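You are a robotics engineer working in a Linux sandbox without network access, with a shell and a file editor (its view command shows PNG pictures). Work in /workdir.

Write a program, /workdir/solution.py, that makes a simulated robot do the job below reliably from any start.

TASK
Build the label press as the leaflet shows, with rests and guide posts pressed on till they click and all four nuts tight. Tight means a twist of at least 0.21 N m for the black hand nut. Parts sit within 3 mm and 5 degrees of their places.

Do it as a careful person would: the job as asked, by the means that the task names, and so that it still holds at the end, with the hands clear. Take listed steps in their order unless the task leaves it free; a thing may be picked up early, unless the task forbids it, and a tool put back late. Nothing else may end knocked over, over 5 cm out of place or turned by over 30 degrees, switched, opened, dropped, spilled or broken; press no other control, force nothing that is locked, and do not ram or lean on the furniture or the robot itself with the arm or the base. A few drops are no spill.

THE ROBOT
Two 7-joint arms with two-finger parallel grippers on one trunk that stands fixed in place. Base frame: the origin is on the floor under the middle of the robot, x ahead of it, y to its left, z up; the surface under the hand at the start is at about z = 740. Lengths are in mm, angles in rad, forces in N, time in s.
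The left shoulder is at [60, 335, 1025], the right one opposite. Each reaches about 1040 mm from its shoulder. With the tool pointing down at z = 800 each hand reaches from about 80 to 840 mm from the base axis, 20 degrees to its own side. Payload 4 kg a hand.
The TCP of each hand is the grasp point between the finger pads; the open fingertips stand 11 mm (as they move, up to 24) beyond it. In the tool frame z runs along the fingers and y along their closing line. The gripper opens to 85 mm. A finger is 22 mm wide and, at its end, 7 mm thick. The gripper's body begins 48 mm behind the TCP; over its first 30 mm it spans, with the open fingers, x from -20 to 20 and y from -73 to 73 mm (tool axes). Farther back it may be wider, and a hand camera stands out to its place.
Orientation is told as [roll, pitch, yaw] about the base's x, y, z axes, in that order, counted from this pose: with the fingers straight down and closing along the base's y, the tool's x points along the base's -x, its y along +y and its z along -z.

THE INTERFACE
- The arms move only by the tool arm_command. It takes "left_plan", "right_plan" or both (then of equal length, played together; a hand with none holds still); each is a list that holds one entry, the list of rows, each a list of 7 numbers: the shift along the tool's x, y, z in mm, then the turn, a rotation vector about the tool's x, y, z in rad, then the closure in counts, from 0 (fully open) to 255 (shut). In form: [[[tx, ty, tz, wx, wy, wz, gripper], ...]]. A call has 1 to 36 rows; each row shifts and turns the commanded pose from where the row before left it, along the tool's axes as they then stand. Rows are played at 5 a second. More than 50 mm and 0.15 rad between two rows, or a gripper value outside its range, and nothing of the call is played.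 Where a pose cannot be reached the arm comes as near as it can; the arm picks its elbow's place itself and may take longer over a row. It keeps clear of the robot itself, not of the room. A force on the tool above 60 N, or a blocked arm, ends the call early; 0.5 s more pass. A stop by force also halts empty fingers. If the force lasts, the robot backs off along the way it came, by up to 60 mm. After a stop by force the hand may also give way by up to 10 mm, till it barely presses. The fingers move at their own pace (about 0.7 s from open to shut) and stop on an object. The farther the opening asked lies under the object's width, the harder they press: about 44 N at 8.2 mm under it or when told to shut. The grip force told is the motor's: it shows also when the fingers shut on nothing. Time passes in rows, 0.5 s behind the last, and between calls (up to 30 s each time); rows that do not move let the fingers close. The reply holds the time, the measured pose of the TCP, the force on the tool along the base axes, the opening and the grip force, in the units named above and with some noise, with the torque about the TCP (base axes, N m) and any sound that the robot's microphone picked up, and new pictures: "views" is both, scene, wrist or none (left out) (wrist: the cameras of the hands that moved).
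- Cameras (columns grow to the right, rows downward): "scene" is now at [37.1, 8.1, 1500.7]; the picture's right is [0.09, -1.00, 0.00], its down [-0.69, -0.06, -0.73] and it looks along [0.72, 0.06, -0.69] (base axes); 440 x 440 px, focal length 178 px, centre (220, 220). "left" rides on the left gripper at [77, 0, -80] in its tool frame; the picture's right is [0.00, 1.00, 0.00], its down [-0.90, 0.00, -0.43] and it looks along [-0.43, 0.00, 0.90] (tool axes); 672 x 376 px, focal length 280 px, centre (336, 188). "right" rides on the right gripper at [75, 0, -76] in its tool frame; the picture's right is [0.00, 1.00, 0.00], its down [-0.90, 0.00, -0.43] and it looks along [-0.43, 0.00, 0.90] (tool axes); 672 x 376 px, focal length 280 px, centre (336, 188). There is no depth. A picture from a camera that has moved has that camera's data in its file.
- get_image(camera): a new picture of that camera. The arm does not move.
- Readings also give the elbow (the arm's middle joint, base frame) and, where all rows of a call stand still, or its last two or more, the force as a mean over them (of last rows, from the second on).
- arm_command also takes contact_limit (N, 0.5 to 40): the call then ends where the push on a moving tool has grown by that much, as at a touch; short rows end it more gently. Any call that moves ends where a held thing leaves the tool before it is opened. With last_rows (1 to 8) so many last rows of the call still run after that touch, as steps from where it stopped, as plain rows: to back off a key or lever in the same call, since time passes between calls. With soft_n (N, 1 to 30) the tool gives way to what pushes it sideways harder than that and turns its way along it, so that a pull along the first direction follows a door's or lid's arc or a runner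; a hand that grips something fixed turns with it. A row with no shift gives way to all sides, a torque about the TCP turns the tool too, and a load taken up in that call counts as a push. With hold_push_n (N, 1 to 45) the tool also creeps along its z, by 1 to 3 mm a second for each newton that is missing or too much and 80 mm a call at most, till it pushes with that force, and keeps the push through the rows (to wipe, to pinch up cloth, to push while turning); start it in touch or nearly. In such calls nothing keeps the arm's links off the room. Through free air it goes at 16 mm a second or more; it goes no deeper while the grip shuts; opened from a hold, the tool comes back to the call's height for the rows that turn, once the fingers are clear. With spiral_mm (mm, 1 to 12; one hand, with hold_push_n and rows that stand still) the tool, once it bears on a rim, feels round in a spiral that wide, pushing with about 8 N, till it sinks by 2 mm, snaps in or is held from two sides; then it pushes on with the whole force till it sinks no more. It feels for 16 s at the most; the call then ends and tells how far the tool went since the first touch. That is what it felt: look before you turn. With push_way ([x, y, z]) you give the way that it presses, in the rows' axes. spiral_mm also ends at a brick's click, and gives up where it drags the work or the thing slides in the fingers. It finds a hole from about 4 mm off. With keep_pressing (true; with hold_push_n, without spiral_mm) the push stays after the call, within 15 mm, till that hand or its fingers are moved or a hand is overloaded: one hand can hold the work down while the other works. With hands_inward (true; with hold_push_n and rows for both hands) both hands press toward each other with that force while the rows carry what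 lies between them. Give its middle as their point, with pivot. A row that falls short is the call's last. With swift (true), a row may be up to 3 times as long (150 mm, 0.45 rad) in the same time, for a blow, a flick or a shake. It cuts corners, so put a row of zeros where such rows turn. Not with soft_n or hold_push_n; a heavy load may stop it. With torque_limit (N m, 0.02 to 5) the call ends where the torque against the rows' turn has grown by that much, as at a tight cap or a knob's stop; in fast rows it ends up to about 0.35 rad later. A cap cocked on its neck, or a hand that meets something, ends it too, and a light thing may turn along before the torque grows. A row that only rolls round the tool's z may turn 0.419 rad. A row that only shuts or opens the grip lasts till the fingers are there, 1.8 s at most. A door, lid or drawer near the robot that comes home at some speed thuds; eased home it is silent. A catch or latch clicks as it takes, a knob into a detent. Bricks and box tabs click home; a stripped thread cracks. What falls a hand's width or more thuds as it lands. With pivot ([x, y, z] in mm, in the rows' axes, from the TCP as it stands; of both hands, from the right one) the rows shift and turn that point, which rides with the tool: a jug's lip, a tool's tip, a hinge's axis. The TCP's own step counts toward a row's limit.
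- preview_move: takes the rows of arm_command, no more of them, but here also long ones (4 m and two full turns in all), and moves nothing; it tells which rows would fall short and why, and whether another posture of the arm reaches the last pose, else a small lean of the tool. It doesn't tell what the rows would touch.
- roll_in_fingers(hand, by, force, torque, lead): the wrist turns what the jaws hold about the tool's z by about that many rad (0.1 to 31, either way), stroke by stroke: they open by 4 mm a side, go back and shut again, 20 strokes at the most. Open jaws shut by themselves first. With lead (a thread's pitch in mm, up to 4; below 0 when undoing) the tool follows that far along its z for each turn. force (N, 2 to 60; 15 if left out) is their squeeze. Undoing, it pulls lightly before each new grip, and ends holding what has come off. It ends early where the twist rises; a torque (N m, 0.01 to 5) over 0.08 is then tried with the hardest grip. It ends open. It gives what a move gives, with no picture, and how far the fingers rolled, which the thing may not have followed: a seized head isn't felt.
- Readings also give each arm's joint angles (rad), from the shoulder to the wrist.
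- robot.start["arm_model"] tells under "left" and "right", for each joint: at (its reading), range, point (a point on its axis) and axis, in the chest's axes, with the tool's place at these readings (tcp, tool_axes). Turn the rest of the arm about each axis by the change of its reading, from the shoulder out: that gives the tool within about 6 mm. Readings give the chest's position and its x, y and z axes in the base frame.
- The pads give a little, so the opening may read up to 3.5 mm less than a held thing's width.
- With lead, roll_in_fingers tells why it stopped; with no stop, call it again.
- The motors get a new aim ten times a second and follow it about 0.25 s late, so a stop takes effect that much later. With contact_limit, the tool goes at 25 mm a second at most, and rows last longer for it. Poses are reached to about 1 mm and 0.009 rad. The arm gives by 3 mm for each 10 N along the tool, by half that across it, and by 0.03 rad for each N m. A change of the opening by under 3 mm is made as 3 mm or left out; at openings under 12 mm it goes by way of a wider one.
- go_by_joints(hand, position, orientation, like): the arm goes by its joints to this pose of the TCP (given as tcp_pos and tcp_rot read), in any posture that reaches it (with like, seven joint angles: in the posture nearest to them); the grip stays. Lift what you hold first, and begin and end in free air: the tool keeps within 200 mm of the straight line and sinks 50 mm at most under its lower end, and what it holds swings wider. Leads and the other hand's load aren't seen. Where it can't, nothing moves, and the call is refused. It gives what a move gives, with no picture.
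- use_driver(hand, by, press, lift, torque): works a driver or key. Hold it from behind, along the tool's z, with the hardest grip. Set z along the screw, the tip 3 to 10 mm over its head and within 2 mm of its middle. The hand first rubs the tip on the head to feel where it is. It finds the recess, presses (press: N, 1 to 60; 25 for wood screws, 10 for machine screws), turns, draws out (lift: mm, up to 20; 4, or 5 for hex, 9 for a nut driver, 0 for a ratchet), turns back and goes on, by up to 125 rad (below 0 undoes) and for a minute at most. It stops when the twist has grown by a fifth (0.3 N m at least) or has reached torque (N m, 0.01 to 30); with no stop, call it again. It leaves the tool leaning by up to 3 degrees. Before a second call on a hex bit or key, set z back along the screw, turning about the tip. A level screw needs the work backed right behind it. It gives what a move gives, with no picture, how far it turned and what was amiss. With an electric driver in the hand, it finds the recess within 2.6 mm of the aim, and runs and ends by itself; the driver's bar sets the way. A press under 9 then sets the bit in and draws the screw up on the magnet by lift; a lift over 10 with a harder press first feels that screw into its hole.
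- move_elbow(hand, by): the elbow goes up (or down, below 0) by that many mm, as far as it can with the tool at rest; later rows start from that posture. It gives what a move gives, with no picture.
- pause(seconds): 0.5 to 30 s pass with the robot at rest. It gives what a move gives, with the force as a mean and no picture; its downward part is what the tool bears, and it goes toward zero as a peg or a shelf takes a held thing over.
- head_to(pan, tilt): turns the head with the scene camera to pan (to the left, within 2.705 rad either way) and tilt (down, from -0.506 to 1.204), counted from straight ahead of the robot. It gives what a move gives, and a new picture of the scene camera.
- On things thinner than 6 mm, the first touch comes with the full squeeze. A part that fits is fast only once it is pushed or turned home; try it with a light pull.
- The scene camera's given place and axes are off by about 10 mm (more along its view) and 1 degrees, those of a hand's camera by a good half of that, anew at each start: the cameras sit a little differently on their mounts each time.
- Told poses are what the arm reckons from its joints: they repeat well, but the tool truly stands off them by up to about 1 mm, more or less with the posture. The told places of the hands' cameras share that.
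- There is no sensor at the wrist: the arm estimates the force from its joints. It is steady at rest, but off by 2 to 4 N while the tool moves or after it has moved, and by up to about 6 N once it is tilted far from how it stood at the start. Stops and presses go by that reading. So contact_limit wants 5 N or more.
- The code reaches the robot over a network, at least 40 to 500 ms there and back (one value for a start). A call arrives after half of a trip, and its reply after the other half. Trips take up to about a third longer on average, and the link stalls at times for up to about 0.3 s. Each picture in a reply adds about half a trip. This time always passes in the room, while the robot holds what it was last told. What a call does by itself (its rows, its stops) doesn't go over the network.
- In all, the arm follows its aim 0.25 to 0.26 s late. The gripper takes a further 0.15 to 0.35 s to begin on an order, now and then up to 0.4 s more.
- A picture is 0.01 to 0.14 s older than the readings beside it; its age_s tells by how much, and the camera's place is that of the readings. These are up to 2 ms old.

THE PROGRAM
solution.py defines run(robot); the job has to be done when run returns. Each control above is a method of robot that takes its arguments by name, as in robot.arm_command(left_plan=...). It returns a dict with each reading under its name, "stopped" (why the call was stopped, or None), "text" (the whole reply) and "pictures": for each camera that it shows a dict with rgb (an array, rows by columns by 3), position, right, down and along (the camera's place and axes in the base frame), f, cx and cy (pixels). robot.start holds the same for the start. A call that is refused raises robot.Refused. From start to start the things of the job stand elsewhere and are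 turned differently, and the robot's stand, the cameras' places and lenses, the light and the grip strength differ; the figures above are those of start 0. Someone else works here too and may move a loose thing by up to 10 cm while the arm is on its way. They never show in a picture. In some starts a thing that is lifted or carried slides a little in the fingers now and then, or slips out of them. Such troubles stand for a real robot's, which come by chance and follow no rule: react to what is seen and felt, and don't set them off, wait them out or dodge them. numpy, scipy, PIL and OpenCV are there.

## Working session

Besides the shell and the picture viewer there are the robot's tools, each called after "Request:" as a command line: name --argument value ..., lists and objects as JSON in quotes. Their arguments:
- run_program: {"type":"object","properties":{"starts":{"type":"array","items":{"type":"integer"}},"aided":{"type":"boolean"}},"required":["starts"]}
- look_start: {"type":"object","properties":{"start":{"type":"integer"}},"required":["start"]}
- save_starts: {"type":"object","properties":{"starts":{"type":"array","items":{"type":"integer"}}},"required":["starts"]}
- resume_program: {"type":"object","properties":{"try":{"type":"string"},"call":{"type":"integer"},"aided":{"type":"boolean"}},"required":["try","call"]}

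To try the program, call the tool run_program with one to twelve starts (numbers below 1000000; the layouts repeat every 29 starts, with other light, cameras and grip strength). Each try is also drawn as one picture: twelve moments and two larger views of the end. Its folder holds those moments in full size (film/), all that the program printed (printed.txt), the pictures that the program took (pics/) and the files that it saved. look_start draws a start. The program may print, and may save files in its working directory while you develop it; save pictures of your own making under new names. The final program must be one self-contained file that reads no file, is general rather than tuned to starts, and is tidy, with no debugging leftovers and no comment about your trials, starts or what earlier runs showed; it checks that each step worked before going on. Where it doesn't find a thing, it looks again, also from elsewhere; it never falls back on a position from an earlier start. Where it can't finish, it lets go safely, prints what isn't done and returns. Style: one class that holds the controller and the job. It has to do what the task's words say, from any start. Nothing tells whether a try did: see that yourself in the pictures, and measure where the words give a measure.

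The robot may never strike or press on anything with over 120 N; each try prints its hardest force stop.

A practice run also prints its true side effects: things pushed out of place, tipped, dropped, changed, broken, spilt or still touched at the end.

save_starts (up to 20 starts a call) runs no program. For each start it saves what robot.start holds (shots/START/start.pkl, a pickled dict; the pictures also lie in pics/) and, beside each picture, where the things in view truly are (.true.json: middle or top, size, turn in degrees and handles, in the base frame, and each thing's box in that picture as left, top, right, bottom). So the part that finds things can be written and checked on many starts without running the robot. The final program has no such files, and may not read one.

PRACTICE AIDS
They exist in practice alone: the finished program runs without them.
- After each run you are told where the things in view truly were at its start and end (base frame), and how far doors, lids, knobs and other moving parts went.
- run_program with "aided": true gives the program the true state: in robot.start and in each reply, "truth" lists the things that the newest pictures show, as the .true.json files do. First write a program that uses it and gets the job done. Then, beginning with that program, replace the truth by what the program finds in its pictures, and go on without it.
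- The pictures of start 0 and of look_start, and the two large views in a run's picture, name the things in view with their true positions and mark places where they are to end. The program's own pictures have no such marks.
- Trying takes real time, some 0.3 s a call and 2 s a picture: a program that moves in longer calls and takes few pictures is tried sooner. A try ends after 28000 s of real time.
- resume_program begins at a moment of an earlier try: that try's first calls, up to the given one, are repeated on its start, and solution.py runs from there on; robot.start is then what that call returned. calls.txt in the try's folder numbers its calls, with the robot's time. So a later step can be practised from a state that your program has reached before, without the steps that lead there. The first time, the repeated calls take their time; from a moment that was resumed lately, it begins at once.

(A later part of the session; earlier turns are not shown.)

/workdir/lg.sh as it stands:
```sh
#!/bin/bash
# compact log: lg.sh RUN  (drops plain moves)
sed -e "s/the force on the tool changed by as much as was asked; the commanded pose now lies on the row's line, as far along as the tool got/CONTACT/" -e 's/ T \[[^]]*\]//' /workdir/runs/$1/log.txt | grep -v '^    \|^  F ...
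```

```bash
cd /workdir && for s in 1 9; do echo "##### $s"; ./lg.sh 018_start$s | awk '/=== step 6/{p=1} /=== step 7/{p=0} p' | cut -c1-230 | head -60; done; cat devwrap.py
```

```text
##### 1
=== step 6 fit a blue bearing block after call 126 t 290.00
pick brass strip <574.6 19.2 739.9 | -0.0 -0.0 5.1> right cost 8.61 w 19 35 hd 95 lean 25
  #127 295.0 r 16 [574.9  15.1 843.8] hd 95 err [-0.1  0.4 -0.2] [-0.3  0.1  0. ] F [0.4, 0.3, 0.0] op 85.2/0.0 
  #128 view 32 right
  #129 297.7 r 4 [574.9  15.5 809.2] hd 95 err [-0.2  0.3  0.4] [0.2 0.1 0.1] F [0.1, -0.6, -0.2] op 34.4/0.2 
  #130 300.9 r 12 [575.   14.6 768.5] hd 95 err [-0.1 -0.6 -0.3] [ 0.2  0.1 -0.4] F [0.9, -0.2, 0.2] op 34.4/0.1 
  touch 10 left -0.34
  #131 302.3 r 1 [575.1  14.6 768.8] hd 95 err [ 0.  -0.6 -0. ] [ 0.2  0.1 -0.4] F [1.0, 0.0, 1.1] op 18.9/33.7 
picked True
put_down brass strip <585.0 250.0 740.0 | 0.0 0.0 0.0> right w 19 tool <585.0 244.8 769.0 | -179.9 -25.2 89.6>
  #132 306.3 r 16 [585.6 244.2 782.5] hd 90 err [ 0.6 -0.6 -0.5] [ 0.1 -0.4 -0. ] F [1.4, 0.6, -1.7] op 18.9/33.5 
  #133 view 33 right
  #134 309.6 r 10 [585.7 245.1 768.5] hd 90 err [0.7 0.3 3.5] [ 0.1 -0.  -0. ] F [0.0, -1.5, 3.7] op 18.9/34.2 
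  touch 8 left 3.51
  #135 311.6 r 1 [585.5 245.  768.7] hd 90 err [0.5 0.2 3.7] [0.1 0.1 0. ] F [0.9, -0.1, 0.2] op 34.4/0.1 
  #136 313.5 r 5 [585.7 244.9 840.3] hd 90 err [0.7 0.1 0.3] [0.1 0.1 0. ] F [1.0, 0.2, 0.7] op 34.4/0.1 
slide <766.3 14.8 765.5 | 0.0 0.0 11.2> -> <609.9 0.0 765.5 | 0.0 0.0 0.0>
  #137 317.6 l 15 [620.2 236.  915.8] hd -15 err [-52.6 129.9  44.1] [-6.8 -1.1  4.3] F [-2.1, -0.5, -0.3] op 85.6/1.1 left hand out of reach, approached as far as the arm can: row 10 (row 10: the arm would meet the other arm; sho
TROUBLE step 6 RuntimeError('the left arm met something on its way')
RuntimeError: the left arm met something on its way

clear_hands
  #138 319.5 r 1 [616.7 207.3 837.2] hd 89 err [ 4.4 -4.1 -1.1] [-2.3 -0.3 -0.7] F [2.4, -1.8, 1.9] op 44.3/0.0 stops so far: 1, the hardest at 60 N
  #139 321.3 r 5 [612.7 209.2 877.6] hd 89 err [  0.4  -2.2 -10.7] [-3.7 -0.4 -0.9] F [-0.4, -5.4, -9.9] op 44.3/0.6 stops so far: 1, the hardest at 60 N
  #140 324.3 l 11 [485.3 527.5 987.6] hd 1 err [-4.7 -2.5  7.6] [1.2 0.  1. ] F [1.6, -1.0, -0.6] op 85.2/0.0 stops so far: 1, the hardest at 60 N
  #141 329.6 r 22 [ 473.  -518.6 1025.5] hd -1 err [-17.   11.4  45.5] [-3.9 -0.8 -1.4] F [0.5, -0.6, -1.3] op 44.3/0.0 stops so far: 1, the hardest at 60 N
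  #142 331.4 r 5 [ 491.2 -529.6  980.3] hd 0 err [1.2 0.4 0.3] [0.1 0.  0.1] F [0.0, -1.0, -0.9] op 44.3/0.0 stops so far: 1, the hardest at 60 N
  #143 335.6 l 17 [738.7  27.9 945.4] hd -19 err [ 4.6  2.3 -5.5] [1.6 0.2 1.2] F [0.2, 0.8, 0.0] op 85.2/0.1 stops so far: 1, the hardest at 60 N
  #144 view 34 left
  board <765.9 16.1 765.2 | 0.0 0.1 11.1> share 0.88 674.70
slide <765.9 16.1 765.5 | 0.0 0.0 11.1> -> <609.9 0.0 765.5 | 0.0 0.0 0.0>
  #145 339.4 l 7 [675.8 111.  868.1] hd -18 err [ 3.2  3.4 -3.6] [ 1.5 -0.   1.1] F [0.2, -2.0, 0.5] op 85.2/0.1 stops so far: 1, the hardest at 60 N
  #146 view 35 left
  board <765.6 15.7 764.8 | -0.0 0.0 11.1> share 0.93 580.90
  #147 343.7 r 15 [ 712.8 -101.9  872.3] hd 26 err [-0.3  1.4  0.6] [-0.1 -0.1 -0. ] F [0.6, -1.5, -1.3] op 84.9/0.1 stops so far: 1, the hardest at 60 N
  #148 view 36 right
  board <766.0 14.6 764.8 | -0.1 0.0 11.2> share 0.89 600.50
  #149 345.9 l 4 [672.  107.4 835.9] hd -19 err [-0.4  0.1 -0.1] [-0.1  0.2 -0.2] F [-0.3, 0.0, 1.0] op 32.9/0.2 stops so far: 1, the hardest at 60 N
  #150 348.9 l 11 [672.9 107.1 796.7] hd -19 err [ 0.5 -0.2  0.7] [-0.  -0.2 -0.2] F [0.2, 0.3, 1.0] op 32.9/0.1 stops so far: 1, the hardest at 60 N
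  touch 10 left 0.66
  #151 351.0 r 4 [ 713.7 -103.6  836.8] hd 27 err [-0.2  0.9  0.5] [-0.   0.   0.3] F [0.3, -0.4, -0.4] op 32.9/0.1 stops so far: 1, the hardest at 60 N
  #152 354.2 r 12 [ 713.4 -105.2  796. ] hd 26 err [-0.5 -0.7 -0.3] [-0.1  0.1 -0.2] F [0.2, -1.2, -0.2] op 32.9/0.0 stops so far: 1, the hardest at 60 N
  touch 10 left -0.26
  #153 355.9 l 1 [672.8 107.  796.8] hd -19 err [ 0.4 -0.3  0.8] [-0.  -0.2 -0.2] F [-0.3, -0.2, 0.6] op 18.9/34.1 stops so far: 1, the hardest at 60 N
  #153 355.9 r 1 [ 713.3 -104.7  796.4] hd 26 err [-0.6 -0.2  0.1] [ 0.   0.1 -0.1] F [-0.9, -0.1, 0.1] op 18.3/33.9 stops so far: 1, the hardest at 60 N
  #154 362.1 l 27 [534.2 107.9 796.6] hd -30 err [ 1.1 -1.   0.6] [-0.4 -0.2  0.2] F [3.0, -3.6, 0.6] op 18.9/34.0 stops so far: 1, the hardest at 60 N
  #154 362.1 r 27 [ 534.6 -107.6  796.6] hd 15 err [ 2.1 -0.7  0.3] [ 0.2  0.1 -0.2] F [3.8, 0.1, -1.5] op 18.3/34.3 stops so far: 1, the hardest at 60 N
  #155 363.5 l 1 [533.1 108.9 796.7] hd -30 err [-0.   0.   0.7] [-0.3 -0.3  0.2] F [0.4, 0.4, -0.3] op 32.9/0.0 stops so far: 1, the hardest at 60 N
  #155 363.5 r 1 [ 532.5 -107.9  796.6] hd 15 err [-0.  -1.   0.3] [ 0.2  0.  -0.2] F [1.1, -1.9, -1.4] op 32.9/0.0 stops so far: 1, the hardest at 60 N
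  #156 365.1 l 4 [533.5 108.5 897. ] hd -30 err [ 0.4 -0.4  1. ] [-0.3 -0.3  0.2] F [1.6, 0.4, -1.9] op 32.9/0.1 stops so far: 1, the hardest at 60 N
  #156 365.1 r 4 [ 532.3 -107.5  897. ] hd 15 err [-0.2 -0.6  0.7] [ 0.2  0.1 -0.2] F [1.1, -2.3, -1.3] op 32.9/0.1 stops so far: 1, the hardest at 60 N
  #157 view 37 left
  board <608.0 0.4 764.8 | -0.0 0.0 0.3> share 0.95 600.80
slid <608.0 0.4 765.5 | 0.0 0.0 0.3>
pick blue bearing block <719.5 -213.9 739.9 | -0.0 0.0 8.7> right cost 3.24 w 22 38 hd 9 lean 25
  #158 369.3 l 14 [489.1 530.2 979.6] hd -0 err [-0.9  0.2 -0.4] [-0.4 -0.3 -0.1] F [1.2, -2.1, -0.2] op 32.9/0.0 stops so far: 1, the hardest at 60 N
  #159 372.5 r 12 [ 712.  -215.6  843.5] hd 9 err [-0.1 -0.6 -1. ] [ 0.2  0.3 -0.2] F [1.1, -0.5, -1.2] op 85.2/0.1 stops so far: 1, the hardest at 60 N
  #160 view 38 right
  #161 374.8 r 4 [ 712.7 -214.6  810. ] hd 9 err [ 0.1 -0.2  0.5] [0.  0.1 0.2] F [0.8, -1.9, -0.4] op 37.5/0.0 stops so far: 1, the hardest at 60 N
  #162 378.0 r 12 [ 711.6 -214.3  768.8] hd 9 err [-1.   0.1 -0.7] [-0.1 -0.3  0.1] F [1.2, -1.4, -0.2] op 37.5/0.1 stops so far: 1, the hardest at 60 N
##### 9
=== step 6 fit a blue bearing block after call 127 t 264.20
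pick brass strip <546.3 -21.6 739.9 | 0.0 -0.0 -0.8> right cost 7.78 w 19 35 hd 89 lean 25
  #128 269.3 l 19 [488.3 530.5 978.7] hd 0 err [-1.7  0.5 -1.3] [-0.2  0.3  0.1] F [0.5, 0.5, 0.0] op 85.3/0.0 
  #129 273.7 r 19 [546.6 -26.  842.8] hd 89 err [ 0.4  0.2 -1.1] [-0.1 -0.2 -0. ] F [-0.8, -0.8, 1.5] op 85.3/0.1 
  #130 view 32 right
  #131 275.7 r 4 [547.5 -25.8 808.8] hd 89 err [ 0.6  0.5 -0. ] [-0.1  0.4  0. ] F [-0.4, -0.4, 3.1] op 34.9/0.1 
  #132 278.5 r 11 [547.  -26.6 769.1] hd 89 err [ 0.1 -0.3  0.3] [-0.1 -0.2 -0.1] F [-0.2, -0.2, 2.6] op 34.9/0.1 
  touch 10 left 0.27
  #133 279.9 r 1 [547.3 -26.1 769.4] hd 89 err [0.4 0.2 0.6] [ 0.2 -0.3 -0.3] F [-0.6, -0.9, 1.9] op 19.1/21.0 
picked True
put_down brass strip <560.0 275.0 740.0 | 0.0 0.0 0.0> right w 19 tool <560.4 270.7 769.6 | 179.7 -25.2 89.9>
  #134 284.3 r 19 [561.5 270.3 785.2] hd 89 err [ 1.1 -0.4  1.6] [ 0.3 -0.3 -0.3] F [-0.5, -0.4, -0.2] op 19.1/21.3 
  #135 view 33 right
  #136 287.1 r 11 [561.2 271.1 769.6] hd 90 err [0.8 0.4 4. ] [0.1 0.1 0. ] F [-1.2, 0.4, 4.9] op 18.9/20.8 
  touch 8 left 4.00
  #137 288.7 r 1 [561.  270.9 769.7] hd 90 err [0.6 0.2 4.1] [-0.1  0.1  0. ] F [-1.1, -0.2, 1.5] op 34.9/0.0 
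  #138 290.3 r 5 [560.5 270.6 840.9] hd 90 err [ 0.1 -0.1  0.3] [-0.1  0.1  0. ] F [-0.7, -0.2, 0.8] op 34.9/0.0 
slide <772.0 10.6 765.5 | 0.0 0.0 -12.6> -> <608.8 0.0 765.5 | 0.0 0.0 0.0>
  #139 294.5 l 15 [677.3 257.7 906. ] hd -25 err [-45.4 126.8  34.3] [-4.2 -0.1  2.4] F [0.8, 0.0, -0.7] op 85.3/0.0 left hand out of reach, approached as far as the arm can: row 11 (row 11: the arm would meet the other arm; short
TROUBLE step 6 RuntimeError('the left arm met something on its way')
RuntimeError: the left arm met something on its way

clear_hands
  #140 295.9 r 1 [626.5 185.7 797.2] hd 82 err [-8.7  2.6 -6.6] [-4.5 -0.1  1.5] F [-0.4, -3.3, 1.2] op 44.7/0.0 stops so far: 1, the hardest at 61 N
  #141 297.5 r 5 [627.2 188.4 846.2] hd 82 err [-8.   5.3 -7.6] [-4.1 -0.3  1.3] F [-1.2, -6.1, -1.6] op 44.7/0.1 stops so far: 1, the hardest at 61 N
  #142 300.5 l 12 [477.7 525.4 985.7] hd 3 err [-12.3  -4.6   5.7] [ 1.8 -0.6  2.6] F [1.1, 1.8, 0.3] op 85.3/0.0 stops so far: 1, the hardest at 61 N
  #143 305.8 r 24 [ 496.9 -511.3 1035.9] hd 1 err [ 6.9 18.7 55.9] [-5.  -0.5  1.4] F [0.7, -0.2, 2.5] op 44.7/0.0 stops so far: 1, the hardest at 61 N
  #144 307.6 r 5 [ 490.3 -530.3  979.5] hd 0 err [ 0.3 -0.3 -0.5] [-0.1  0.3  0.3] F [0.4, 0.7, 3.4] op 44.7/0.2 stops so far: 1, the hardest at 61 N
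  #145 311.5 l 17 [748.7  29.2 940.4] hd -17 err [  9.8   7.8 -10.2] [ 2.1 -0.3  2.9] F [1.5, 1.2, 0.8] op 85.3/0.1 stops so far: 1, the hardest at 61 N
  #146 view 34 left
  board <772.0 10.8 765.2 | -0.0 0.1 -12.6> share 0.85 622.70
slide <772.0 10.8 765.5 | 0.0 0.0 -12.6> -> <608.8 0.0 765.5 | 0.0 0.0 0.0>
  #147 314.5 l 6 [723.1 132.1 871.5] hd -28 err [ 0.4  0.9 -0.2] [-0.1 -0.  -0.4] F [1.6, 1.3, 0.5] op 85.3/0.0 stops so far: 1, the hardest at 61 N
  #148 view 35 left
  board <771.7 10.8 765.2 | 0.0 0.1 -12.6> share 0.90 608.90
  #149 318.2 r 15 [674.8 -78.  869.3] hd 17 err [-1.2  0.2 -2.4] [-0.2  0.2 -0.1] F [-0.1, -2.2, 1.6] op 84.8/0.1 stops so far: 1, the hardest at 61 N
  #150 view 36 right
  board <773.0 10.2 764.5 | -0.1 0.0 -12.7> share 0.87 614.90
  #151 319.9 l 4 [722.4 130.7 835.7] hd -28 err [-0.1 -0.4 -0.9] [-0.1 -0.1  0.1] F [1.8, 0.7, 1.1] op 33.2/0.0 stops so far: 1, the hardest at 61 N
  #152 322.7 l 11 [721.8 131.5 797.3] hd -27 err [-0.7  0.4  0.7] [-0.1 -0.1  0.2] F [2.2, 1.5, 0.6] op 33.2/0.2 stops so far: 1, the hardest at 61 N
  touch 10 left 0.72
  #153 324.0 r 4 [677.1 -78.8 835.6] hd 17 err [ 0.  -0.2 -0.3] [-0.1  0.2  0.1] F [0.2, -2.3, 2.7] op 32.8/0.2 stops so far: 1, the hardest at 61 N
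  #154 326.8 r 11 [677.3 -78.4 796.5] hd 17 err [0.2 0.2 0.6] [0.4 0.1 0. ] F [-2.1, -0.1, 2.4] op 32.8/0.2 stops so far: 1, the hardest at 61 N
  touch 10 left 0.62
  #155 328.0 l 1 [722.3 131.7 797.7] hd -28 err [-0.2  0.6  1.1] [ 0.2  0.1 -0.2] F [3.4, 3.5, 0.1] op 18.9/21.2 stops so far: 1, the hardest at 61 N
  #155 328.0 r 1 [677.4 -78.5 796.6] hd 17 err [0.3 0.1 0.7] [0.4 0.1 0. ] F [-1.9, -0.5, 2.3] op 18.9/21.1 stops so far: 1, the hardest at 61 N
  #156 334.4 l 29 [530.8 106.9 797.8] hd -15 err [0.9 0.3 1.2] [-0.  -0.  -0.4] F [6.3, 2.0, -0.2] op 18.9/21.0 stops so far: 1, the hardest at 61 N
  #156 334.4 r 29 [ 532.4 -108.2  796.6] hd 30 err [ 0.5 -0.3  0.7] [ 0.1 -0.3  0. ] F [1.7, -0.8, 1.5] op 18.9/21.3 stops so far: 1, the hardest at 61 N
  #157 335.6 l 1 [529.  107.4 797.4] hd -15 err [-0.9  0.8  0.8] [-0.   0.1 -0.4] F [2.6, 1.6, -0.1] op 33.2/0.0 stops so far: 1, the hardest at 61 N
  #157 335.6 r 1 [ 531.7 -108.2  796.5] hd 30 err [-0.2 -0.3  0.6] [ 0.1 -0.1  0.1] F [-0.5, -0.1, 1.9] op 33.2/0.2 stops so far: 1, the hardest at 61 N
  #158 337.1 l 4 [529.5 106.9 898.7] hd -15 err [-0.4  0.3  2.1] [-0.   0.1 -0.4] F [1.5, 2.2, 0.2] op 33.2/0.0 stops so far: 1, the hardest at 61 N
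  #158 337.1 r 4 [ 531.3 -108.3  896.1] hd 30 err [-0.6 -0.4  0.2] [ 0.1 -0.1  0.1] F [-0.8, 0.3, 2.0] op 33.2/0.1 stops so far: 1, the hardest at 61 N
  #159 view 37 left
  board <605.2 -0.6 765.1 | 0.1 0.0 -0.0> share 0.89 615.60
slid <605.2 -0.6 765.5 | 0.0 0.0 -0.0>
pick blue bearing block <764.6 -230.7 739.6 | -0.0 0.0 5.5> right cost 10.36 w 22 31 hd 5 lean 25
  #160 340.7 l 14 [490.9 530.6 981.9] hd -0 err [0.9 0.6 1.9] [ 0.1 -0.1 -0.4] F [1.4, 0.3, -0.6] op 33.2/0.0 stops so far: 1, the hardest at 61 N
  #161 343.9 r 13 [ 757.4 -232.   844. ] hd 6 err [ 0.3 -0.6 -0.2] [ 0.  -0.2  0.1] F [-0.3, -1.5, 1.9] op 85.3/0.1 stops so far: 1, the hardest at 61 N
  #162 view 38 right
  #163 346.0 r 4 [ 757.3 -231.7  809.5] hd 6 err [-0.7  0.3  0.4] [0.1 0.4 0.1] F [-0.9, -0.9, 1.7] op 30.9/0.0 stops so far: 1, the hardest at 61 N


# ================= development wrapper
import pickle as _pk, time as _time, os as _os, traceback as _tb
np.set_printoptions(precision=2,suppress=True,linewidth=200)
_FORMS={f.name:f for f in PARTS}
def _fmt(a):
    if isinstance(a,(float,np.floating)): return '%.2f'%a
    if isinstance(a,np.ndarray) and a.shape==(4,4): return '<%.1f %.1f %.1f | %.1f %.1f %.1f>'%(*a[:3,3],*np.degrees(Rotation.from_matrix(a[:3,:3]).as_euler('xyz')))
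    return str(a)
_fit=fit; _last=[None]
def fit(*a,**k):
    r=_fit(*a,**k); _last[0]=(a[2],*r); return r
class Dev(PressBuilder):
    nview=0; ncall=0; KEEP=('aim','closure','mount','offset','board','board_home','edge','nview','ncall')
    def note(self,*a):
        with open('log.txt','a') as f: f.write(' '.join(_fmt(x) for x in a)+'\n')
    def say(self,*a):
        self.note(*a); print(' '.join(_fmt(x) for x in a))
    def call(self,control,**k):
        self.ncall+=1
        s=super().call(control,**k); r=self.reading
        hands=[h for h in SIDE if h+'_plan' in k or k.get('hand')==h] or list(SIDE)
        extra=[l for l in r['text'].split('\n') if not l.startswith(('left_','right_','chest','head','time_s','left joints','right joints'))]
        for h in hands:
            T=self.tool(h); n=len(k[h+'_plan'][0]) if h+'_plan' in k else control
            A=self.aim[h]
            for row in k.get(h+'_plan',[[]])[0]: A=A@pose(row[:3],row[3:6])
            e=np.degrees(turn_of(T@inverse(A)))
            self.note(f"  #{self.ncall} {r['time_s']} {h[0]} {n} {np.round(T[:3,3],1)} hd {np.degrees(heading_of(T)):.0f} err {np.round((T-A)[:3,3],1)} {np.round(e,1)} F {r[h+'_force']} T {r[h+'_torque']} op {r[h+'_opening']}/{r[h+'_gripper_force']}",' '.join(extra)[:700])
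        return s
    def look(self,hand):
        v=super().look(hand); self.ncall+=1; self.nview+=1; v.n=self.nview; v.hand=hand; v.call=self.ncall
        _pk.dump(dict({k:x for k,x in vars(v).items() if k not in('image','tensor','masks')},rgb=self._rgb,board=self.board,world=[(p.form.name,p.frame) for p in self.loose()],fitted=[(p.form.name,p.place) for p in self.fitted()],held=self.held and (self.held.part.form.name,self.held.held)),open(f'view_{self.nview}.pkl','wb'))
        self.note(f"  #{self.ncall} view {self.nview} {hand}")
        return v
    def take_in(self,view,*a,**k):
        was=[p.frame for p in self.parts]; super().take_in(view,*a,**k)
        ch=[(p.form.name.split()[-1],None if w is None else w[:2,3].round().tolist(),None if p.frame is None else p.frame[:2,3].round().tolist()) for p,w in zip(self.parts,was) if (w is None)!=(p.frame is None) or (w is not None and norm((w-p.frame)[:3,3])>6)]
        if ch: self.note('  take_in',' '.join(f'{n}:{a}->{b}' for n,a,b in ch))
    def pick(self,plan):
        t=plan.part.frame@plan.tool
        self.note('pick',plan.part.form.name,plan.part.frame,plan.hand,'cost',plan.cost,'w',plan.width,plan.opening,'hd %.0f lean %.0f'%(np.degrees(heading_of(t)),180-np.degrees(tilt_of(t))))
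        ok=super().pick(plan); self.note('picked',ok); return ok
    def see_held(self,view,plan):
        was=view.tool@plan.held
        _pk.dump((plan.part.form.name,was),open(f'held_{view.n}.pkl','wb'))
        try: return super().see_held(view,plan)
        finally:
            f=_last[0][1]; H=flat(*was[:3,3],heading_of(view.tool))
            self.note('  held',f,'share',_last[0][2],'moved',(inverse(H)@f)[:3,3],np.degrees(H[:3,:3].T@turn_of(f@inverse(was))))
    def see_board(self,view,*a,**k):
        try: return super().see_board(view,*a,**k)
        finally: self.note('  board',_last[0][1],'share',*_last[0][2:])
    def sits(self,hand,form,place):
        n=self.nview; ok=super().sits(hand,form,place); seat,f,share,_=_last[0]
        self.note('check',ok,'views',self.nview-n,share,(inverse(seat)@f)[:3,3],np.degrees(turn_of(inverse(seat)@f))); return ok
    def put_on(self,plan,place,entry):
        t=super().put_on(plan,place,entry); self.note('put_on left',self.tool(plan.hand)[2,3]-t[2,3]); return t
    def touch(self,hand,goal,limit,*a):
        left=super().touch(hand,goal,limit,*a); self.note('  touch',limit,'left',left); return left
    def look_closely(self,part,point):
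        t=_time.process_time(); super().look_closely(part,point)
        self.note('closely',part.form.name,np.array(point),'views',self.nview-3,'->',part.frame,'cpu',_time.process_time()-t)
    def find(self,part):
        self.note('find',part.form.name,part.last,'fallen',part.fallen); super().find(part); self.note('found',part.frame)
    def stand_up(self,part):
        self.note('stand_up',part.form.name,part.frame); super().stand_up(part)
    def put_down(self,plan,spot):
        self.note('put_down',plan.part.form.name,spot,plan.hand,'w',plan.width,'tool',spot@inverse(plan.held)); super().put_down(plan,spot)
    def slide_board(self,goal):
        self.note('slide',self.board,'->',goal); super().slide_board(goal); self.note('slid',self.board)
    def save(self,i):
        D={k:getattr(self,k) for k in self.KEEP if hasattr(self,k)}
        D['parts']=[(p.form.name,{k:x for k,x in vars(p).items() if k!='form'}) for p in self.parts]
        _pk.dump(D,open(f'state_{i}.pkl','wb'))
    def load(self,D):
        D=dict(D); self.held=None; self.clicked=False; self.edge=510.
        for k,x in D.items(): setattr(self,k,[SimpleNamespace(**{'form':_FORMS[n],'last':None,'fallen':False,**d}) for n,d in x] if k=='parts' else x)
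        if 'board_home' not in D: self.board_home=self.board
    first=0; last=99
    def steps(self):
        def wrapped(i,name,step):
            tries=[0]
            def go():
                if not tries[0]: self.save(i); self.note('=== step',i,name,'after call',self.ncall,'t',self.reading['time_s'])
                tries[0]+=1
                try: step()
                except Exception as e:
                    self.say('TROUBLE step',i,repr(e)); self.note(_tb.format_exc()); raise
                self.save(i+1)
            return go
        return [(name,wrapped(i,name,step)) for i,(name,step) in enumerate(super().steps()) if self.first<=i<=self.last]
    def clear_hands(self):
        self.note('clear_hands')
        try: super().clear_hands()
        except Exception as e:
            self.say('TROUBLE clearing',repr(e)); self.note(_tb.format_exc()); raise
    def go(self,first=0,last=99):
        self.first,self.last=first,last; self.build(); self.say('calls',self.ncall,'t',self.reading['time_s'])
class _Spy:
    def __init__(self,robot): self._r=robot
    def __getattr__(self,k): return getattr(self._r,k)
    def get_image(self,camera):
        r=self._r.get_image(camera=camera); self.owner._rgb=r['pictures'][camera]['rgb']; return r
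def dev(robot,state=None,cls=None):
    spy=_Spy(robot)
    if state is not None:
        import base64
        D=_pk.loads(base64.b64decode(state))
        st=dict(robot.start); st['pictures']={h:dict(position=[0,0,0],right=[1,0,0],down=[0,1,0],along=[0,0,1]) for h in SIDE}; spy.start=st
    b=(cls or Dev)(spy); spy.owner=b
    if state is not None: b.load(D)
    return b
```

```bash
cd /workdir && grep -h '#137' runs/018_start1/log.txt | cut -c1-900; ./lg.sh 018_start7 | awk '/=== step 8/{p=1} p' | cut -c1-250 | head -150
```

```text
  #137 317.6 l 15 [620.2 236.  915.8] hd -15 err [-52.6 129.9  44.1] [-6.8 -1.1  4.3] F [-2.1, -0.5, -0.3] T [0.13, -0.19, 0.07] op 85.6/1.1 left hand out of reach, approached as far as the arm can: row 10 (row 10: the arm would meet the other arm; short by 14.0 mm and 0.017 rad) stops so far: 1, the hardest at 60 N stopped in row 11 (right hand): the force on the tool passed its limit at 60 N (the readings are from after the stop) (hand on the other arm); the commanded pose is now the measured one
=== step 8 fit a hinge bar after call 176 t 360.30
pick hinge bar <841.1 -273.5 739.5 | 0.0 0.0 -8.8> right cost 2.61 w 8 24 hd -9 lean 25
  #177 363.6 r 13 [ 825.9 -325.6  854. ] hd -9 err [ 2.8  0.7 -0.4] [ 0.1 -0.1 -0. ] F [-0.1, 0.6, -0.2] op 85.3/0.1 
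  #178 view 43 right
  #179 365.6 r 4 [ 822.  -325.5  819.6] hd -9 err [-0.8 -0.3  0.3] [0.1 0.  0.1] F [-0.2, 3.3, 0.2] op 24.1/0.0 
  #180 368.6 r 12 [ 823.  -325.7  778.3] hd -9 err [ 0.2 -0.5 -1. ] [0.1 0.  0.1] F [-2.0, 2.2, 0.6] op 24.1/0.2 
  touch 10 left -0.96
  #181 369.8 r 1 [ 823.1 -325.9  778.8] hd -9 err [ 0.3 -0.7 -0.5] [0.  0.  0.1] F [-1.2, 2.3, 0.9] op 7.6/22.7 
picked True
  #182 375.1 r 24 [671.6 -55.5 836.5] hd 0 err [ 0.3 -0.4 -2.4] [-0.   0.2  0.1] F [-2.6, 1.5, -3.8] op 7.6/22.9 
  #183 view 44 right
  held <680.5 -0.6 795.3 | -0.9 -1.5 0.2> share 0.87 moved [ 0.08 -0.77 -1.7 ] [-0.9  -1.64 -0.16]
  board <607.8 0.5 764.2 | -0.1 -0.1 0.4> share 0.80 156.80
  #184 376.6 r 4 [673.5 -54.5 839.5] hd 0 err [0.4 0.1 0.6] [-0.1 -0.2 -0.1] F [-0.8, 1.0, -4.2] op 7.6/22.6 
  #185 view 45 right
  held <680.9 0.6 797.9 | -0.3 0.6 0.3> share 0.88 moved [-0.47 -0.4  -1.03] [-0.24  0.74  0.  ]
  board <607.7 0.6 764.3 | -0.2 -0.1 0.3> share 0.81 165.40
  #186 377.7 r 2 [672.5 -54.  832.2] hd 0 err [-0.4  0.2  0.5] [-0.1  0.2 -0.1] F [-0.5, 1.4, -3.9] op 7.6/22.5 
  #187 380.7 r 12 [673.  -53.7 822.4] hd 1 err [0.1 0.5 5.7] [ 0.1 -0.7  0.3] F [-4.2, 0.2, 6.0] op 7.6/22.5 
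  touch 15 left 5.70
  #188 393.5 r 5 [664.7 -58.  819.5] hd -0 err [-8.2 -3.8  2.8] [ 1.8 -0.9 -1. ] F [3.7, 9.3, 1.5] op 7.6/23.1 the right tool went since the first touch: [-8.3, -4.3, -2.9]
put_on left -0.20
  #189 395.5 r 1 [664.8 -57.9 819.5] hd -0 err [0.1 0.1 0. ] [ 0.2 -0.   0. ] F [-1.2, 1.9, -2.4] op 15.8/0.0 
  #190 397.1 r 5 [663.1 -64.3 889. ] hd -1 err [-1.6 -6.3 -5.7] [-0.7  0.8 -0. ] F [-0.7, 1.7, 0.2] op 15.8/0.1 
  #191 398.6 r 1 [663.1 -63.3 888.7] hd -1 err [-1.6 -5.3 -6. ] [-0.7  0.9 -0. ] F [-0.6, 1.7, 0.9] op 85.3/0.0 
  #192 view 46 right
  board <606.7 0.2 764.8 | -0.1 -0.1 0.3> share 0.80 378.40
  #193 402.6 r 16 [ 487.6 -534.   981.1] hd -0 err [-2.4 -4.   1.1] [-0.5  0.7 -0.2] F [-1.9, 2.2, -2.0] op 85.3/0.1 
  #194 407.1 l 20 [684.5  88.1 861.1] hd -94 err [-0.1 -0.  -0.2] [-0.3  0.  -0.2] F [0.5, -0.4, 2.1] op 85.0/0.0 
  #195 view 47 left
  #196 411.1 l 16 [648.8  17.3 894.9] hd -29 err [-0.2  0.3  0.7] [-0.5 -0.2 -0.2] F [0.6, -0.4, 2.0] op 85.0/0.0 
  #197 view 48 left
  #198 413.2 l 7 [661.2  10.5 898.1] hd -29 err [-0.7  0.5  0. ] [-0.4  0.  -0.4] F [0.1, -1.0, 1.4] op 85.0/0.1 
  #199 view 49 left
  #200 417.4 l 18 [608.8 -51.9 861.4] hd 36 err [-0.5 -0.   0.1] [-0.3 -0.  -0.2] F [1.0, -1.2, 2.4] op 85.0/0.1 
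  #201 view 50 left
  board <606.3 0.8 765.2 | -0.2 -0.1 0.3> share 0.84 736.40
check False views 5 0.18 [-1.31  1.21 -1.17] [ 0.76  1.44 -0.61]
TROUBLE step 8 RuntimeError('the hinge bar does not sit in its place')
RuntimeError: the hinge bar does not sit in its place

clear_hands
  #202 418.4 l 1 [608.8 -52.  861.8] hd 36 err [ 0.  -0.1  0.4] [-0. -0. -0.] F [1.0, -1.3, 2.3] op 85.0/0.1 
  #203 419.9 l 5 [608.6 -51.7 912.4] hd 36 err [-0.2  0.2  1. ] [-0. -0.  0.] F [1.0, -1.6, 0.8] op 85.0/0.1 
  #204 424.1 l 18 [489.5 530.  980.3] hd 0 err [-0.5  0.   0.3] [ 0.  -0.3  0.1] F [1.8, -2.0, 0.8] op 85.0/0.2 
  #205 427.9 l 16 [573.9  12.  950.7] hd -20 err [-0.2 -0.3  0. ] [-0.1  0.1 -0.1] F [1.6, -0.6, 2.6] op 85.0/0.1 
  #206 view 51 left
  board <606.3 0.6 765.4 | -0.2 -0.0 0.2> share 0.69 948.50
find hinge bar [680.7    1.05 779.5 ] fallen True
  #207 429.6 l 5 [649.3  15.1 965.3] hd -23 err [0.1 0.9 0.6] [0.  0.  0.3] F [0.2, -0.9, 1.3] op 85.0/0.0 
  #208 view 52 left
  #209 433.8 l 15 [811.5 338.6 848.1] hd -70 err [0.2 0.5 0.1] [ 0.1  0.1 -0.1] F [1.6, -0.9, 3.4] op 85.0/0.0 
  #210 view 53 left
  #211 437.7 l 16 [824.1 265.6 870.9] hd -5 err [-0.1  0.6  0.7] [0.  0.  0.1] F [0.6, -1.0, 1.0] op 85.0/0.0 
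  #212 view 54 left
  #213 439.8 l 7 [746.7 272.3 874.2] hd -5 err [-0.4  0.2  0.1] [-0.1  0.1  0.1] F [1.5, -0.4, 0.4] op 85.0/0.0 
  #214 view 55 left
  #215 444.1 l 18 [798.1 196.4 848.3] hd 60 err [-0.2  0.6  0.3] [0.  0.1 0.1] F [0.6, -1.2, 2.6] op 85.0/0.1 
  #216 view 56 left
closely hinge bar [858.82 262.01 755.  ] views 53 -> <846.6 306.3 776.0 | -180.0 0.0 -179.6> cpu 4.45
found <846.6 306.3 776.0 | -180.0 0.0 -179.6>
stand_up hinge bar <846.6 306.3 776.0 | -180.0 0.0 -179.6>
TROUBLE step 8 RuntimeError('a hinge bar lies where it cannot be gripped')
RuntimeError: a hinge bar lies where it cannot be gripped

clear_hands
  #217 449.3 l 1 [798.2 196.4 848.6] hd 60 err [0.1 0.  0.3] [-0.  -0.1 -0.1] F [0.5, -1.2, 2.6] op 85.0/0.0 
  #218 450.9 l 5 [798.  196.7 898.5] hd 60 err [-0.1  0.3  0.2] [-0.  -0.1 -0. ] F [1.1, -1.4, -0.5] op 85.0/0.1 
  #219 455.0 l 14 [490.2 530.4 979.7] hd 0 err [ 0.2  0.4 -0.3] [-0.2 -0.4  0. ] F [1.3, -1.0, 1.8] op 85.0/0.0 
  #220 458.8 l 16 [573.8  11.7 950.7] hd -20 err [-0.4 -0.4  0. ] [ 0.  -0.4 -0. ] F [-0.7, 1.8, 1.3] op 85.0/0.1 
  #221 view 57 left
  board <606.2 0.7 765.4 | -0.2 -0.0 0.2> share 0.69 947.80
stand_up hinge bar <846.6 306.3 776.0 | -180.0 0.0 -179.6>
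TROUBLE step 8 RuntimeError('a hinge bar lies where it cannot be gripped')
RuntimeError: a hinge bar lies where it cannot be gripped

clear_hands
  #222 462.7 l 16 [490.3 530.9 978.8] hd 0 err [ 0.3  0.9 -1.2] [-0.3  0.1  0.1] F [1.0, -0.8, 1.2] op 85.0/0.0 
  #223 466.5 l 16 [574.7  12.3 951.5] hd -20 err [0.6 0.1 0.8] [-0.2  0.2  0.3] F [0.9, 1.1, 1.6] op 85.0/0.0 
  #224 view 58 left
  board <606.4 0.9 765.2 | -0.2 -0.0 0.2> share 0.70 948.40
stand_up hinge bar <846.6 306.3 776.0 | -180.0 0.0 -179.6>
TROUBLE step 8 RuntimeError('a hinge bar lies where it cannot be gripped')
RuntimeError: a hinge bar lies where it cannot be gripped

clear_hands
  #225 470.4 l 16 [491.8 530.8 978.7] hd -0 err [ 1.8  0.8 -1.3] [-0.1  0.2 -0.4] F [1.4, -2.0, 1.7] op 85.0/0.1 
  #226 474.2 l 16 [574.6  12.6 950.2] hd -20 err [ 0.4  0.2 -0.5] [-0.2  0.4 -0.3] F [0.4, 0.1, 1.2] op 85.0/0.1 
  #227 view 59 left
  board <606.4 0.6 765.3 | -0.2 -0.0 0.2> share 0.70 952.70
stand_up hinge bar <846.6 306.3 776.0 | -180.0 0.0 -179.6>
TROUBLE step 8 RuntimeError('a hinge bar lies where it cannot be gripped')
RuntimeError: a hinge bar lies where it cannot be gripped

clear_hands
  #228 478.1 l 16 [488.9 530.3 980.3] hd -0 err [-1.1  0.3  0.3] [-0.  -0.1 -0.1] F [0.8, -0.9, 1.1] op 85.0/0.1 
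  #229 481.9 l 16 [573.9  11.7 950.5] hd -20 err [-0.4 -0.5 -0.2] [ 0.1 -0.1  0.2] F [0.2, -0.2, 1.4] op 85.0/0.0 
  #230 view 60 left
  board <606.2 0.7 765.3 | -0.2 -0.0 0.2> share 0.69 949.10
stand_up hinge bar <846.6 306.3 776.0 | -180.0 0.0 -179.6>
TROUBLE step 8 RuntimeError('a hinge bar lies where it cannot be gripped')
RuntimeError: a hinge bar lies where it cannot be gripped

clear_hands
  #231 485.8 l 16 [491.1 530.9 980.1] hd -0 err [1.1 0.9 0.1] [-0.1 -0.2 -0.4] F [1.7, -1.1, 0.8] op 85.0/0.0 
calls 231 t 485.80
```

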